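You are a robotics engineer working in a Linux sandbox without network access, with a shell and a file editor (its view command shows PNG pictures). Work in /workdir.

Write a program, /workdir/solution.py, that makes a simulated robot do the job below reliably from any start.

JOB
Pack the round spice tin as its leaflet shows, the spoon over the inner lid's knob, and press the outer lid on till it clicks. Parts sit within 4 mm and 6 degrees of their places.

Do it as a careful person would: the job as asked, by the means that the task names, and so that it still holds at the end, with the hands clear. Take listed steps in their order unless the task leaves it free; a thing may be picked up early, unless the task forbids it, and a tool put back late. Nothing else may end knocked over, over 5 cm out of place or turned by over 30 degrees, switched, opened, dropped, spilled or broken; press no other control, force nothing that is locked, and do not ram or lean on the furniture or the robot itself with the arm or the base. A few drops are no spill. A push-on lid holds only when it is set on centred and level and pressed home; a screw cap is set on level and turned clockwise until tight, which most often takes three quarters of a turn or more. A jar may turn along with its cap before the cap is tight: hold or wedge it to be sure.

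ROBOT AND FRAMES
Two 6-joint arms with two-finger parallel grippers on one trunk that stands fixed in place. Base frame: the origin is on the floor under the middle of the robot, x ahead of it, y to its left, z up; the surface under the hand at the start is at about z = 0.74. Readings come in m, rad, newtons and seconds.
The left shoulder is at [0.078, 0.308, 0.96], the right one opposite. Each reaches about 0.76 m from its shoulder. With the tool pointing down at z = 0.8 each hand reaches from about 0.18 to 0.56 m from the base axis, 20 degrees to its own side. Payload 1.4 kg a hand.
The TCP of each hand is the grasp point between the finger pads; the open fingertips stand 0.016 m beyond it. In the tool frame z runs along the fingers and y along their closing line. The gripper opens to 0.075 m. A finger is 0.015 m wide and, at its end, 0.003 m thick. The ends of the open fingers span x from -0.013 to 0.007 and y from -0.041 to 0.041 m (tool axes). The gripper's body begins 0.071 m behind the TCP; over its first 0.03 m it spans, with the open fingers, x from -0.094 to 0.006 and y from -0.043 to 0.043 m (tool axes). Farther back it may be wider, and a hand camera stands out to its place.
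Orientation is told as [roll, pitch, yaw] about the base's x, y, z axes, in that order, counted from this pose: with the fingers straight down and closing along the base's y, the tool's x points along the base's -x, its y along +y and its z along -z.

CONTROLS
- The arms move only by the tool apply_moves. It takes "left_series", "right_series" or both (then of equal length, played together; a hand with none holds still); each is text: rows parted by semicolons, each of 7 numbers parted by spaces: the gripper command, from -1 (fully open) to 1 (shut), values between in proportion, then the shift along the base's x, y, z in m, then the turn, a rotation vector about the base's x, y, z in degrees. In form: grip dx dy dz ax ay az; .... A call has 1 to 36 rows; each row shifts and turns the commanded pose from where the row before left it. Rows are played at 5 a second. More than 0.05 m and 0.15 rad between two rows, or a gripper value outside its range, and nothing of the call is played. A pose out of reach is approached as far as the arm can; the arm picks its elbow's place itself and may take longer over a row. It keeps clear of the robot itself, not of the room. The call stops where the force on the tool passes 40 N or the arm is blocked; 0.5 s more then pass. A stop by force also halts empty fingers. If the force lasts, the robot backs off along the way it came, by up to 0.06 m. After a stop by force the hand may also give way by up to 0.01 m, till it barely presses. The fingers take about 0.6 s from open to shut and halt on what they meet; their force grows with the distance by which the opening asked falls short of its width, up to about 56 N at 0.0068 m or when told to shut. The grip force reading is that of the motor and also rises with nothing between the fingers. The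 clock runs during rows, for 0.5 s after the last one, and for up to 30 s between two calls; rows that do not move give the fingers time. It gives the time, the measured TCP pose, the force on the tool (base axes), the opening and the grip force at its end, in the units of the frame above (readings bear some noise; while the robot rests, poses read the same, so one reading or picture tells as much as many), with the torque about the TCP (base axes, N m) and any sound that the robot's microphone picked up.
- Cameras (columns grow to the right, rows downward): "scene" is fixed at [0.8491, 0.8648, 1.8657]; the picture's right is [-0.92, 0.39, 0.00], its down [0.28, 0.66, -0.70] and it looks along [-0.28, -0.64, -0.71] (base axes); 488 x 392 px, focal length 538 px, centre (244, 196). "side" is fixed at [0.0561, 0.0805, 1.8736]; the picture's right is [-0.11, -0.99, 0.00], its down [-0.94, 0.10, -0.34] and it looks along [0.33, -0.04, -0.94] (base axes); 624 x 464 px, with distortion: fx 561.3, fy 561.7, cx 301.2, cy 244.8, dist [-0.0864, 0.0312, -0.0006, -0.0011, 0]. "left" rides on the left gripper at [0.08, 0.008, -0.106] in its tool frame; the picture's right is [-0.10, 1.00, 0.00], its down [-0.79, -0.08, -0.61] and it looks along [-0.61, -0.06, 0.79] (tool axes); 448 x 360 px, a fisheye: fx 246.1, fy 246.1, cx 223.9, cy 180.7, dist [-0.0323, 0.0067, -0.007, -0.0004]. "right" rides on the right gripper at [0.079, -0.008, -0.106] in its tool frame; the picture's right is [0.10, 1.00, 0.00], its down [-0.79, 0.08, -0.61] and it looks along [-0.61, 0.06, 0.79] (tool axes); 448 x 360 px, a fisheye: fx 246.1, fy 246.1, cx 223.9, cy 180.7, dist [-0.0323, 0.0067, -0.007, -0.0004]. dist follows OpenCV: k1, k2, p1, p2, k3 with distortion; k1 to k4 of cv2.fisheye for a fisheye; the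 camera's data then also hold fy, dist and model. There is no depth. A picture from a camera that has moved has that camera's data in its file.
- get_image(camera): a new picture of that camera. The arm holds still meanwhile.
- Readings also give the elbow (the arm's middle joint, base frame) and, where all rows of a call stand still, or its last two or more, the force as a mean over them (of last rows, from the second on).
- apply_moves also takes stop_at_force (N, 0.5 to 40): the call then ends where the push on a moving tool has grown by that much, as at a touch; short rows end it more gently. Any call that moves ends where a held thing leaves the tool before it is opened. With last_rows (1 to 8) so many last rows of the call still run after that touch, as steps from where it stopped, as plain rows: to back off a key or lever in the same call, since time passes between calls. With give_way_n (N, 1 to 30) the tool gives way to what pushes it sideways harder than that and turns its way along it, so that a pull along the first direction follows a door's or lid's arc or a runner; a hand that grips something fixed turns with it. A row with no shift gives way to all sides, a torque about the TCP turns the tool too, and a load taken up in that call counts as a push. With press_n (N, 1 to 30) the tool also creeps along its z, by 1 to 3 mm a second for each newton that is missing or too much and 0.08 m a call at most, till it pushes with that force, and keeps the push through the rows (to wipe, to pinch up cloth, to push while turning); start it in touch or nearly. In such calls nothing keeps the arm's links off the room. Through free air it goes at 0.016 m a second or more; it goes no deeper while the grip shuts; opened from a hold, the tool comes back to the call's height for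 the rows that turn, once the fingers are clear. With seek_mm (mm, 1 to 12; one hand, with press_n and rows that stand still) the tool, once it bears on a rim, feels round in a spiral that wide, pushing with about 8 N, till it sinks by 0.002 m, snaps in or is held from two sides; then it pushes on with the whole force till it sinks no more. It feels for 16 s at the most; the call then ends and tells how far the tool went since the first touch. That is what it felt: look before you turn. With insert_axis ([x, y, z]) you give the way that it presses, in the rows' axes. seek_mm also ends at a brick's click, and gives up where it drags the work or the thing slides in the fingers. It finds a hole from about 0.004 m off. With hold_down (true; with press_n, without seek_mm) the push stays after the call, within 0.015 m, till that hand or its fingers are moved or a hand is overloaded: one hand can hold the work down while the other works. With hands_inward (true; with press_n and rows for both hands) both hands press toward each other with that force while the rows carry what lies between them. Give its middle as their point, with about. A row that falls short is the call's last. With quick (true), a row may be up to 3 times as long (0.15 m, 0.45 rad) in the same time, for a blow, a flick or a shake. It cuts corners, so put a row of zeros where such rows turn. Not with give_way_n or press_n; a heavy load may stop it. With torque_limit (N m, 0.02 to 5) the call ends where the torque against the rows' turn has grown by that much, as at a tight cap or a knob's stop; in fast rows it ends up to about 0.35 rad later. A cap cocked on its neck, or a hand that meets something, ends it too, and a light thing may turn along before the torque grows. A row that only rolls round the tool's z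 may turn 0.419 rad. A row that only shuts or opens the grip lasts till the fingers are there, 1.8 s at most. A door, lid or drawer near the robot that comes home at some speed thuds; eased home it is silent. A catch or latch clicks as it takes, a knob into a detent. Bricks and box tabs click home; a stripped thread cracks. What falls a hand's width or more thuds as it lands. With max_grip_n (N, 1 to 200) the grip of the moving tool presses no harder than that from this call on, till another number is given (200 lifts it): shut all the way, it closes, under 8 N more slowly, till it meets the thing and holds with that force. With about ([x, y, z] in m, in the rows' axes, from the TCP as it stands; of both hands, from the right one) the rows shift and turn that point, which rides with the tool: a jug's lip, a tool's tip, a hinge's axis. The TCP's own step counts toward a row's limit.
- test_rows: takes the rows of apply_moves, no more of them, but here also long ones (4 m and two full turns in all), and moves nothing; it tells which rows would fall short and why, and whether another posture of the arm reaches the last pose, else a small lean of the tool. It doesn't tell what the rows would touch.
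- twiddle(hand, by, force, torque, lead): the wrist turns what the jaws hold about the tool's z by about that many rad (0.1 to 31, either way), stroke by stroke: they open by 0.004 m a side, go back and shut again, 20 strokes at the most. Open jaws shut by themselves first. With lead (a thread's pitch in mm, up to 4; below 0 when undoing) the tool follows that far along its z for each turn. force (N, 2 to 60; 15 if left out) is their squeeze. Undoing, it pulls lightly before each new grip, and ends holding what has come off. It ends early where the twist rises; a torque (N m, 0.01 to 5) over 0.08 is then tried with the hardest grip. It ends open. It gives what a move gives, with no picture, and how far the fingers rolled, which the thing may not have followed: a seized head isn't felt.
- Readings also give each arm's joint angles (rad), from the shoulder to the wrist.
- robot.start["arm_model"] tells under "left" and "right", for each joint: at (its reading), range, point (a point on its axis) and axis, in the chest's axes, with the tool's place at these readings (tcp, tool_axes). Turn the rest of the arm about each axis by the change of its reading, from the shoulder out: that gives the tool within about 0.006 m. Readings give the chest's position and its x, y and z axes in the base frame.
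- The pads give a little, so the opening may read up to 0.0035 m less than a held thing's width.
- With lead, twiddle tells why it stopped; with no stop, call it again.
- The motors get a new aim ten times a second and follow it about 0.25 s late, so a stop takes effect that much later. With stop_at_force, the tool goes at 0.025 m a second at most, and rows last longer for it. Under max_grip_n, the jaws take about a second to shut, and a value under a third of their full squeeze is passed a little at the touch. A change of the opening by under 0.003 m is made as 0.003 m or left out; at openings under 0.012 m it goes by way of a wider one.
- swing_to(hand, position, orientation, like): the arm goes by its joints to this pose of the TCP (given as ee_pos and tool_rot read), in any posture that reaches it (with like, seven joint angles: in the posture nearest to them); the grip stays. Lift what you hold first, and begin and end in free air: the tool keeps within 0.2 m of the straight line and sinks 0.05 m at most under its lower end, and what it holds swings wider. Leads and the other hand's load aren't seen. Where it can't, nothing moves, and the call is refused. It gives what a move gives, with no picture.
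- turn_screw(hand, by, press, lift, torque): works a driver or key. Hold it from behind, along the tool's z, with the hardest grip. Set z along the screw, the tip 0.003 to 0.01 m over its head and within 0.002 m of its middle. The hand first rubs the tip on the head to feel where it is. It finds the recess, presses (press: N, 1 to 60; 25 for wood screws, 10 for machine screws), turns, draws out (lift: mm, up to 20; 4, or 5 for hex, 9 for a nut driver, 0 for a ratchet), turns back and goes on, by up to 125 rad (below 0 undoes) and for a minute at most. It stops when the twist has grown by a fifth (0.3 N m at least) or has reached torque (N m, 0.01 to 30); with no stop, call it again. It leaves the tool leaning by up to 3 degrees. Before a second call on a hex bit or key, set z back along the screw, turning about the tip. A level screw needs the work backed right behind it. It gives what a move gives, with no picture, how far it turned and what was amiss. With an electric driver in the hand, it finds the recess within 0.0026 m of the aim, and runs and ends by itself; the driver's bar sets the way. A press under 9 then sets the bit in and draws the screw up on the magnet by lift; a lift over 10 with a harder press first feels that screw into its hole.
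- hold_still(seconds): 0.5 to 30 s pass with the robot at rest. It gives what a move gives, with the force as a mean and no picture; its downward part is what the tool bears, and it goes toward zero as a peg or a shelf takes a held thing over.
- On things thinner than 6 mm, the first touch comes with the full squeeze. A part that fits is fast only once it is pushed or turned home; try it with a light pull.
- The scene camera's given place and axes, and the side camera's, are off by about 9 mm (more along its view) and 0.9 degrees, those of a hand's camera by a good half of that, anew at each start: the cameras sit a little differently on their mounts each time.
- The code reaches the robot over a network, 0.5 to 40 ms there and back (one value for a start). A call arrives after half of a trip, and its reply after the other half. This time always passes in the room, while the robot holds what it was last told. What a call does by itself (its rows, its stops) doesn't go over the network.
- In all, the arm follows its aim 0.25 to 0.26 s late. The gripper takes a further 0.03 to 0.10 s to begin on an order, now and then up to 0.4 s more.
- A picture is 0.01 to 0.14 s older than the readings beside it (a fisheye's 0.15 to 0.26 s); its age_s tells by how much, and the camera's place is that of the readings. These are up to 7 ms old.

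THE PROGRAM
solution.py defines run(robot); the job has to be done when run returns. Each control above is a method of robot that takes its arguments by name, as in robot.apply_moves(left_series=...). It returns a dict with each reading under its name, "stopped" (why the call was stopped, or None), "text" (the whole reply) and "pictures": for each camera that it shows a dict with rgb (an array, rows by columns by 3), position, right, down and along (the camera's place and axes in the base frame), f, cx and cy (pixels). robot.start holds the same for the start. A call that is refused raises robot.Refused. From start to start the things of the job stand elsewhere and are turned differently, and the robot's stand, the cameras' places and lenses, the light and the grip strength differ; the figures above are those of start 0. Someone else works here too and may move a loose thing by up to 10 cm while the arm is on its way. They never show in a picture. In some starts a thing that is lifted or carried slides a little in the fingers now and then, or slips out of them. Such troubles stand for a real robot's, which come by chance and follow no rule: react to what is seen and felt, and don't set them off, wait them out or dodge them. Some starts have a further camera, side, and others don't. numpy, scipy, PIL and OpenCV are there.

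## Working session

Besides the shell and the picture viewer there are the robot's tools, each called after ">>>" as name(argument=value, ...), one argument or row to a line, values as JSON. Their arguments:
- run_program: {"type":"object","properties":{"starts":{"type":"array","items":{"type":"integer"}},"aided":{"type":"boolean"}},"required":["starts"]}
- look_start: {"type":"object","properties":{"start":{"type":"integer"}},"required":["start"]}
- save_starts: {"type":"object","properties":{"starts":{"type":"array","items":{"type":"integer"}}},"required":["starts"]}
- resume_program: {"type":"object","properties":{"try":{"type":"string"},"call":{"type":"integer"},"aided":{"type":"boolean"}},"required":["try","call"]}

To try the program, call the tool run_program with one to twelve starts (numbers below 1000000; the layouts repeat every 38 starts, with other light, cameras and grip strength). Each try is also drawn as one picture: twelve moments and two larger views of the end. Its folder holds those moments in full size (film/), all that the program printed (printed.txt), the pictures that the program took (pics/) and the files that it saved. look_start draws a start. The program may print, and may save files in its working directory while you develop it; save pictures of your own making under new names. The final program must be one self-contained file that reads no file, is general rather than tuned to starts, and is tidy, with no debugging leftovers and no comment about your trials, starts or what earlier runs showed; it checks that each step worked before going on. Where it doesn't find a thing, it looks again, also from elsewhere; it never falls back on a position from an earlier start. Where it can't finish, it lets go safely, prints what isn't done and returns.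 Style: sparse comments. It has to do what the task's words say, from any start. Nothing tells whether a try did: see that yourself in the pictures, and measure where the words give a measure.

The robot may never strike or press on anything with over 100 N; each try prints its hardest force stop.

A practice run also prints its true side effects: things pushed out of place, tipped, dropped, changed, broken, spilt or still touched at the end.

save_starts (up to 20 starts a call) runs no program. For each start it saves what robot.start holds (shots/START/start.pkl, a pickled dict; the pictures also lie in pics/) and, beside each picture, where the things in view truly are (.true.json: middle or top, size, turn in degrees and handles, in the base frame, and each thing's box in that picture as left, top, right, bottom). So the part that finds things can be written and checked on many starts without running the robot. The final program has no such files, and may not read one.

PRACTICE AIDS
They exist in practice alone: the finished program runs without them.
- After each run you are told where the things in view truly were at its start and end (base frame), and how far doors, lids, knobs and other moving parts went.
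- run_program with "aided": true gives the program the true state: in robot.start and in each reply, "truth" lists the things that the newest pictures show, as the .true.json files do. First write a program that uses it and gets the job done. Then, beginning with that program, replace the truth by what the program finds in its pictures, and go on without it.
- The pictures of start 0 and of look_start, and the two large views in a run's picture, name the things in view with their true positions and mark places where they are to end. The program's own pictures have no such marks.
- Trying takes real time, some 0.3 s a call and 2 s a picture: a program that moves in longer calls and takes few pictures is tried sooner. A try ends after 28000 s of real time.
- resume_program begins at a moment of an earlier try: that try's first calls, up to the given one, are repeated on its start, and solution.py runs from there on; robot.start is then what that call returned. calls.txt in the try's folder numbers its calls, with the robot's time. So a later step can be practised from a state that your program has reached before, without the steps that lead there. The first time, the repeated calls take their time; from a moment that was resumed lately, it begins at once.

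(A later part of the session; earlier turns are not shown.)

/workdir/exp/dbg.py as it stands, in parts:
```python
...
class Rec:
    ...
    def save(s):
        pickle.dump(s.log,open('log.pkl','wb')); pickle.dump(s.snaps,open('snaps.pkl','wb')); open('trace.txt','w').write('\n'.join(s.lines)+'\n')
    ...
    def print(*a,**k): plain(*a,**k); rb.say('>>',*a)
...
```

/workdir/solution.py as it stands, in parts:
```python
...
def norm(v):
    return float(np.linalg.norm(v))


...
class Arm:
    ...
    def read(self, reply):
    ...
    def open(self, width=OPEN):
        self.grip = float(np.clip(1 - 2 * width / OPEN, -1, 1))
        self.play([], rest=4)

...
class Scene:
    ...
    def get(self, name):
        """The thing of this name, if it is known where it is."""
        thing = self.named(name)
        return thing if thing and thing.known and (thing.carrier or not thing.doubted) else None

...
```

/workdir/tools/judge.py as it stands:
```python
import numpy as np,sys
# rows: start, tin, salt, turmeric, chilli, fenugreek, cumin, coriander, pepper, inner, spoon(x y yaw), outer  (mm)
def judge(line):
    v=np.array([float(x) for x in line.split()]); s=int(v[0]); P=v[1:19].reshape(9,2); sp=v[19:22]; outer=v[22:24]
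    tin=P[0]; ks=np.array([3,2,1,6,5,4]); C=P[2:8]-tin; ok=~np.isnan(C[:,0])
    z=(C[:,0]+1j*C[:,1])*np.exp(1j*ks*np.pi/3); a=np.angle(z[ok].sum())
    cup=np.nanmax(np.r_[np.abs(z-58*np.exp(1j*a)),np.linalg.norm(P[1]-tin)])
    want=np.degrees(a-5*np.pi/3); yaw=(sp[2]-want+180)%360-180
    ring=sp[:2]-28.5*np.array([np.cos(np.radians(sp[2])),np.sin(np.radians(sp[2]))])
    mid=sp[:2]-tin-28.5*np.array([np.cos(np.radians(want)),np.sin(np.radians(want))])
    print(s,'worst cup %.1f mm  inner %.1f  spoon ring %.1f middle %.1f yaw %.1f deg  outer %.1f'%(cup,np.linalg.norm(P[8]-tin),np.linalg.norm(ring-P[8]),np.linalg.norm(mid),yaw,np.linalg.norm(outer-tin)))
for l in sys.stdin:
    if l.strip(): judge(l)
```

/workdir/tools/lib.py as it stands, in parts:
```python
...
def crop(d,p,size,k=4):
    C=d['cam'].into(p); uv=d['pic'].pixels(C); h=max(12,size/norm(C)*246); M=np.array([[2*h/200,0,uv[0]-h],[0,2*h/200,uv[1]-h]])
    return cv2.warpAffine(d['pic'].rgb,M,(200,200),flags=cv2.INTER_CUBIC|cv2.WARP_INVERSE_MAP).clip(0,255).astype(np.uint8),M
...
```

View /tmp/m193.png

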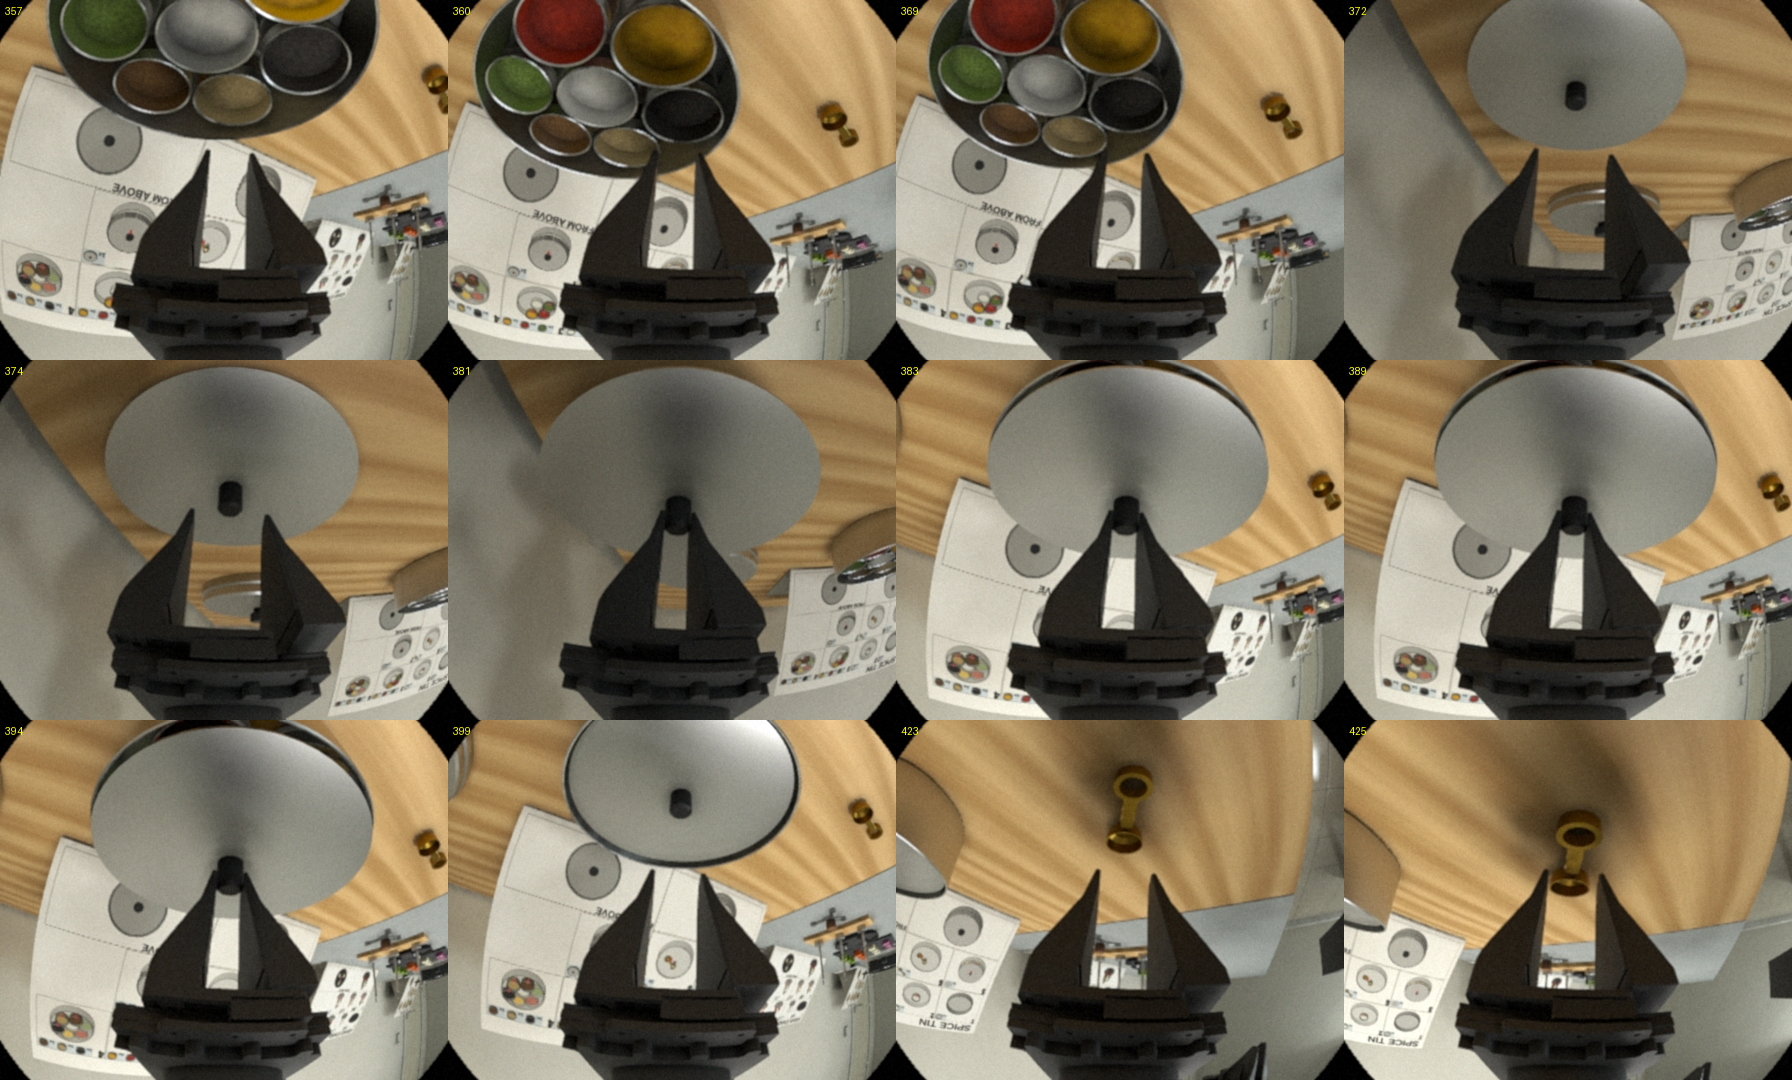

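View /tmp/ends.png

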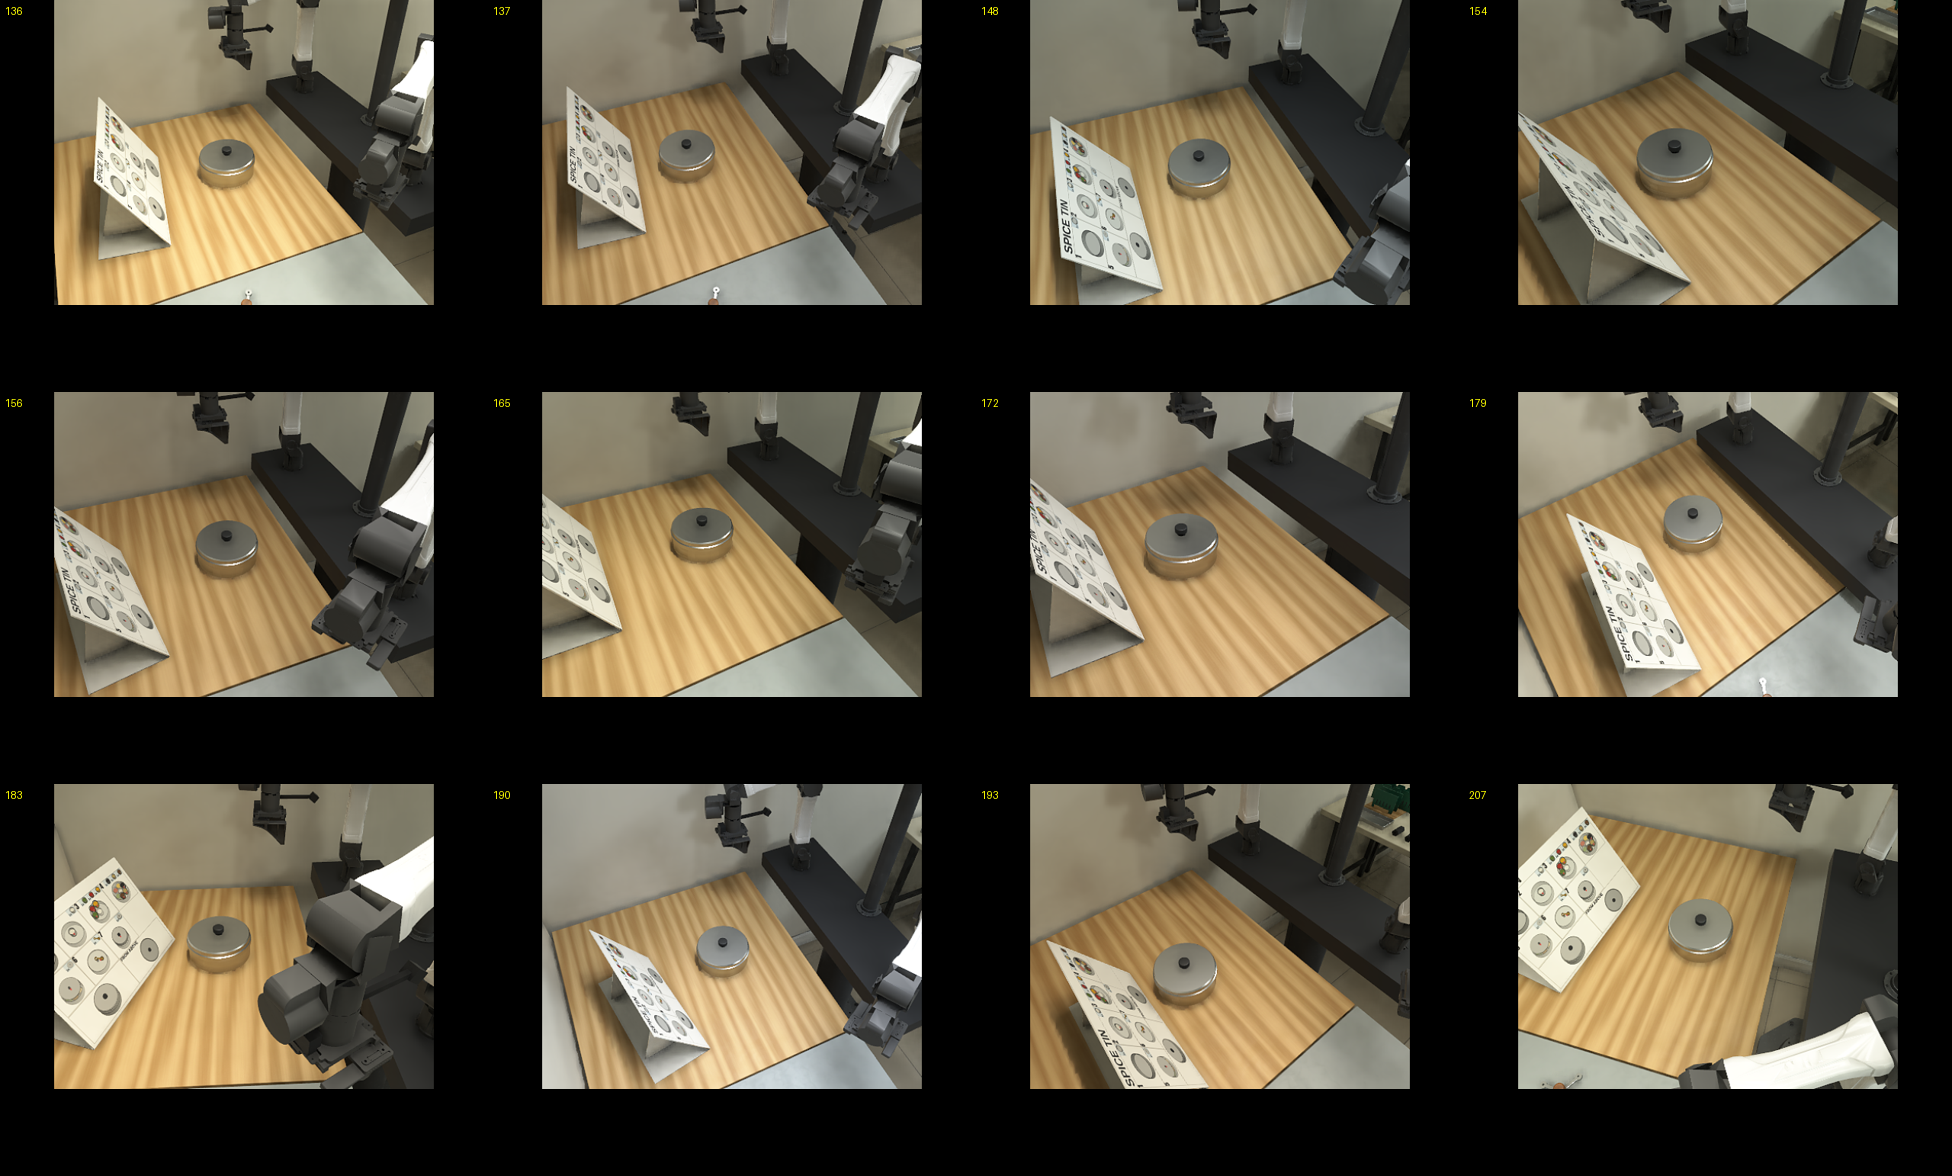

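```bash
cd /workdir && cat runs/033_start193/pics/360_right.json; echo; grep -n "CUP\|RIM\|TABLE" solution.py | head -30; python3 - <<'EOF'
from PIL import Image
im=Image.new('RGB',(1200,1600))
for i,n in enumerate(['360','369']):
    p=Image.open(f'/workdir/runs/033_start193/pics/{n}_right.png').convert('RGB').crop((0,0,300,200)).resize((1200,800),Image.BICUBIC)
    im.paste(p,(0,800*i))
im.save('/tmp/z193.png')
EOF
```

```text
{"position": [0.4238, -0.0559, 0.8971], "right": [-0.6293, 0.7768, -0.0244], "down": [0.3064, 0.2768, 0.9108], "along": [0.7143, 0.5656, -0.4121], "f": 246.1, "cx": 223.9, "cy": 180.7, "fy": 246.1, "dist": [-0.0323, 0.0067, -0.007, -0.0004], "model": "fisheye", "age_s": 0.256}
13:TABLE = 0.74
610:CUP_RADIUS, CUP_HEIGHT = 0.028, 0.042
611:CUP_MOUTH = np.vstack([circle(radius, CUP_HEIGHT, 12) for radius in (0.006, 0.013, 0.019)])
612:CUP_GRIP = Grip(0, 0.035, 0.055, OPEN, 30)
627:            ring(0.0275, CUP_HEIGHT, UP, [radial, UP], 0.0), ring(0.0252, 0.001, -UP, [radial, -UP], 0.0),
638:        return round_outline(radius, CUP_HEIGHT, 48, contrast=contrast, **kind)
652:               (flat_patch(0.015, CUP_HEIGHT), np.add(colour, [-0.3, 0, 0]), 0.1)]
653:    shape = Shape(edges + band, [(0, CUP_RADIUS, 0, CUP_HEIGHT)], [CUP_GRIP], 1,
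659:CUPS = {name: cup_shape(*looks) for name, looks in SPICES.items()}
844:        if leeway.min() < margin or pose.out(HAND_BODY)[:, 2].min() < TABLE + 0.012:
892:        if not self.anchored and not self.stopped and self.pose.p[2] > TABLE + 0.14:
1052:    def places(self, step, z=TABLE):
1078:        table, shown = logs(at(points.mean(0), TABLE) + np.vstack([circle(r, 0.0, 36) for r in (0.06, 0.09, 0.12)]))
1097:        points = pose.out(CUP_MOUTH)
1102:        return np.median(self.colours(pose.out(CUP_MOUTH)), 0)
1178:            eye = cup.pose.into(view.camera.p) - CUP_HEIGHT * UP
1295:                    poses = {thing: Pose(view.ground(ray, TABLE + top[2]) - top) for thing, top in tops.items()}
1306:        for ray in view.camera.into(places[peaks(places, votes, 0.22, 0.04, 12)] + CUP_HEIGHT * UP):
1307:            floor = TABLE + FLOOR * self.in_tin(view.ground(ray, TABLE + CUP_HEIGHT)[:2])
1308:            pose, behind = Pose(at(view.ground(ray, floor + CUP_HEIGHT), floor)), view.ground(ray, floor)
1318:            if self.attempt(view, CUPS[name], pose, 4, 0.6) > needed:
1324:        cup = Thing(self.belief, f"cup {next(self.numbers)}", CUPS[name])
1346:            cup.shape = CUPS[name]
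1372:        shape, random = CUPS.get(name) or self.named(name).shape, np.random.default_rng(0)
1394:            middles = np.c_[guesses[:, :2], TABLE + guesses[:, 2] - ((shape.hull - middle) @ R[:, 2].T).min(0)]
1421:        places = np.stack([x, y, np.full(len(x), TABLE)], 1)
1468:            gap = np.minimum(gap, np.maximum(self.table[1, 1] - y, z - TABLE - 2 * beyond) + beyond)
1489:        return min(self.clearance(at(pose.out(np.array([x, 0, z])), TABLE)[None]) - radius
1531:    places = np.stack([x.ravel(), y.ravel(), np.full(x.size, TABLE)], 1)
1578:                gap = min(room.gaps([tool], points, pose.p[:2])[0], 3 * (tool.out(points)[:, 2].min() - TABLE))
```

View /tmp/z193.png

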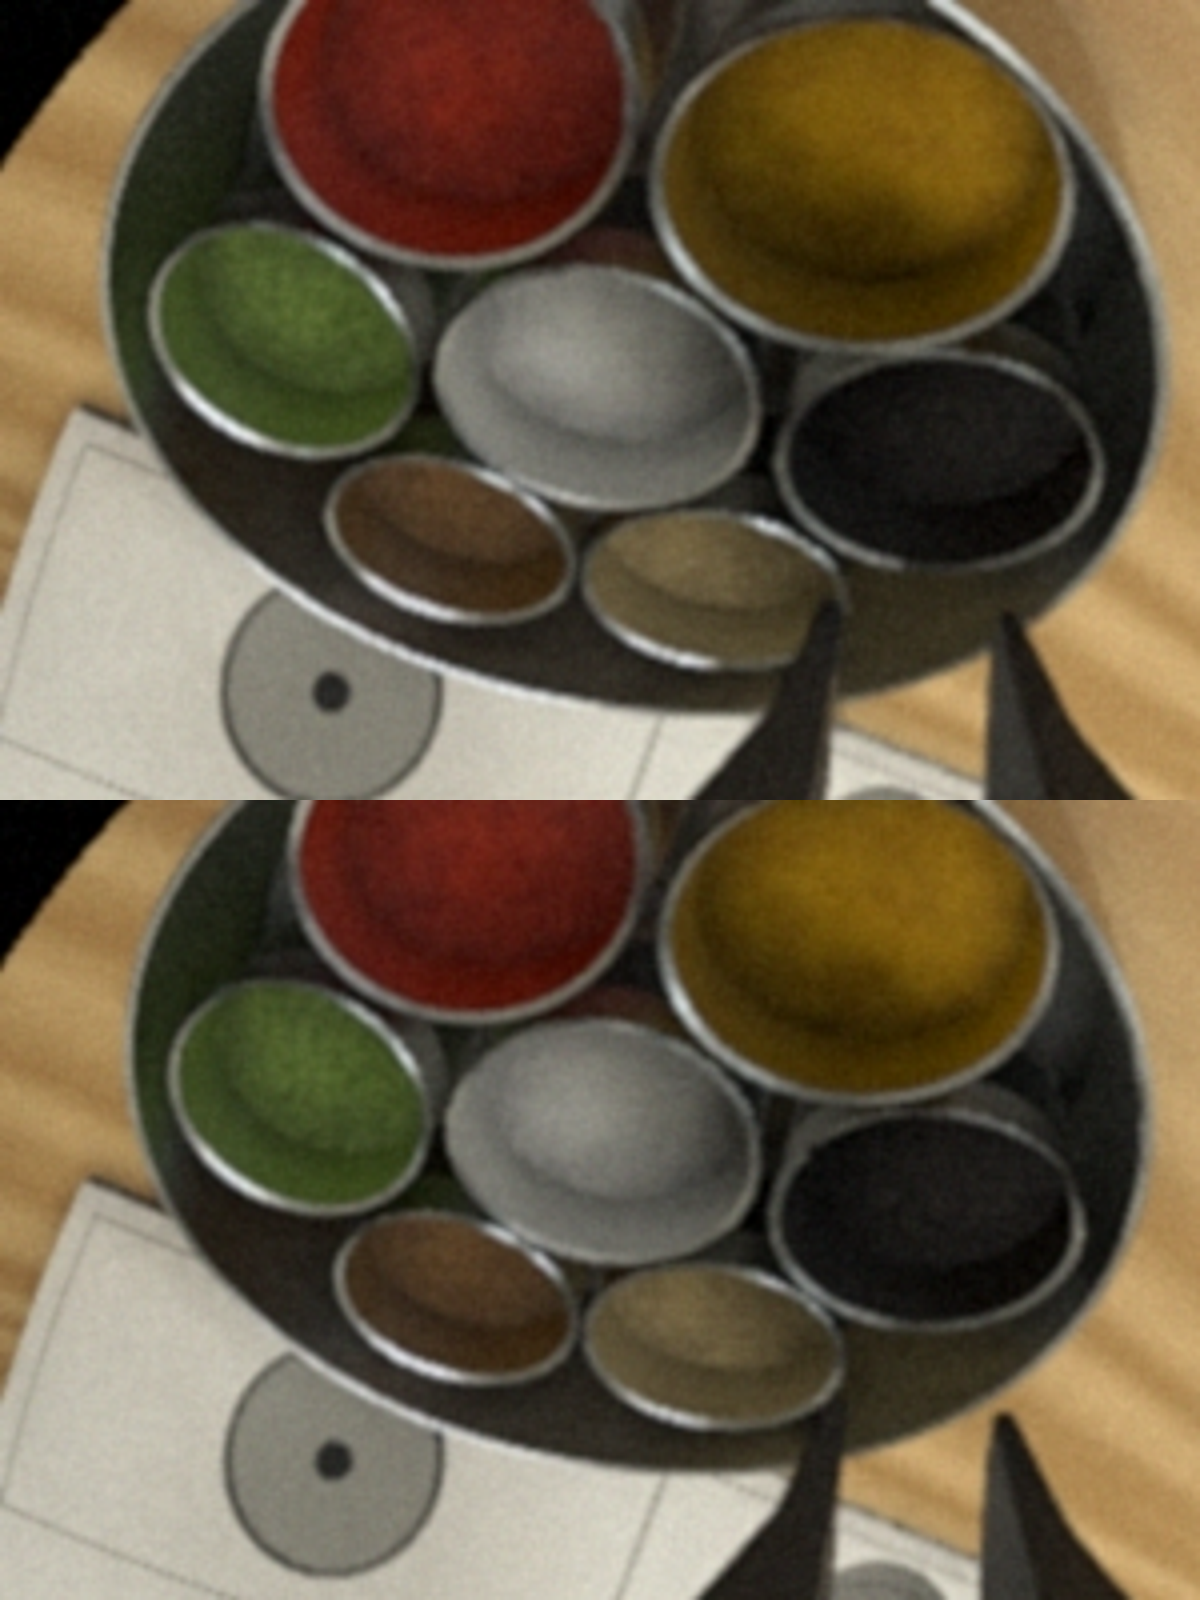

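```bash
cd /workdir && python3 - <<'EOF'
import numpy as np, cv2, json
from scipy.optimize import least_squares
from scipy.spatial.transform import Rotation as Ro
c=json.load(open('runs/033_start193/pics/369_right.json'))
K=np.array([[c['f'],0,c['cx']],[0,c['fy'],c['cy']],[0,0,1]]); D=np.array(c['dist'])
R0=np.array([c['right'],c['down'],c['along']]).T; p0=np.array(c['position'])
rim={'turmeric':[(668,940),(690,1015),(760,1075),(865,1100),(980,1072),(1040,1000),(1053,945),(1000,820),(700,845)],
'chilli':[(295,860),(320,940),(385,998),(475,1019),(570,990),(630,920),(643,860),(305,815)],
'fenugreek':[(173,1080),(200,1150),(260,1198),(325,1212),(400,1185),(430,1115),(405,1045),(340,993),(280,983),(205,1012)],
'cumin':[(338,1280),(370,1340),(430,1372),(490,1382),(555,1358),(576,1312),(545,1255),(490,1222),(435,1214),(365,1233)],
'coriander':[(586,1335),(615,1385),(675,1418),(730,1426),(805,1408),(842,1355),(815,1305),(760,1273),(700,1265),(620,1288)],
'pepper':[(773,1220),(800,1278),(870,1318),(940,1327),(1035,1300),(1080,1232),(1055,1165),(990,1122),(925,1111),(820,1140)],
'salt':[(445,1130),(470,1195),(540,1247),(620,1262),(710,1235),(757,1160),(735,1090),(665,1032),(590,1020),(490,1053)]}
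true={'turmeric':(489,-28),'chilli':(507,-83),'fenugreek':(566,-94),'cumin':(602,-48),'coriander':(582,6)}
rays={}
for k,v in rim.items():
    px=(np.array(v,float)-[0,800]+.5)/4-.5
    u=cv2.fisheye.undistortPoints(px[None],K,D)[0]; rays[k]=np.c_[u,np.ones(len(u))]
def plane(x,k):
    R=Ro.from_rotvec(x[:3]).as_matrix()@R0; p=p0+x[3:6]; d=rays[k]@R.T
    return (p+d*((0.786-p[2])/d[:,2])[:,None])[:,:2]*1000
def res(x):
    return np.concatenate([np.linalg.norm(plane(x,k)-true[k],axis=1)-x[6] for k in true])
s=least_squares(res,np.r_[np.zeros(6),27.]); print('rms',np.sqrt(np.mean(s.fun**2)).round(2),'radius',s.x[6].round(1))
out={}
for k in rim:
    P=plane(s.x,k); m=least_squares(lambda m:np.linalg.norm(P-m,axis=1)-s.x[6],P.mean(0)).x; out[k]=m; print(k,m.round(1),true.get(k))
print('193 546 -39 %.1f %.1f 489 -28 507 -83 566 -94 602 -48 582 6 %.1f %.1f 544 -39 564 -18 50 546 -39'%(*out['salt'],*out['pepper']),file=open('/tmp/row','w'))
EOF
python3 tools/judge.py < /tmp/row; python3 -c "import ast;ast.parse(open('/workdir/solution.py').read());print('parses')"; grep -n "open(\|pickle\|truth\|np.load\|imwrite" solution.py; wc -l solution.py
```

```text
rms 0.62 radius 27.3
turmeric [488.8 -27.6] (489, -28)
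chilli [507.8 -83.4] (507, -83)
fenugreek [565.7 -94. ] (566, -94)
cumin [601.8 -47.7] (602, -48)
coriander [582.2   5.8] (582, 6)
pepper [526.4  16.8] None
salt [546.1 -39.6] None
193 worst cup 1.6 mm  inner 2.0  spoon ring 1.9 middle 0.9 yaw 0.2 deg  outer 0.0
parses
918:    def open(self, width=OPEN):
1789:        arm.open(grip.width + 0.008 if tight else grip.opening)
1854:        arm.open(arm.width + play)
1901:        arm.open()
1917:                arm.open()
1919:                arm.open(arm.width + 0.02)
1927:        arm.open(grip.opening)
1934:        arm.open(0.040)
1938:        arm.open(grip.opening)
2171 solution.py
```

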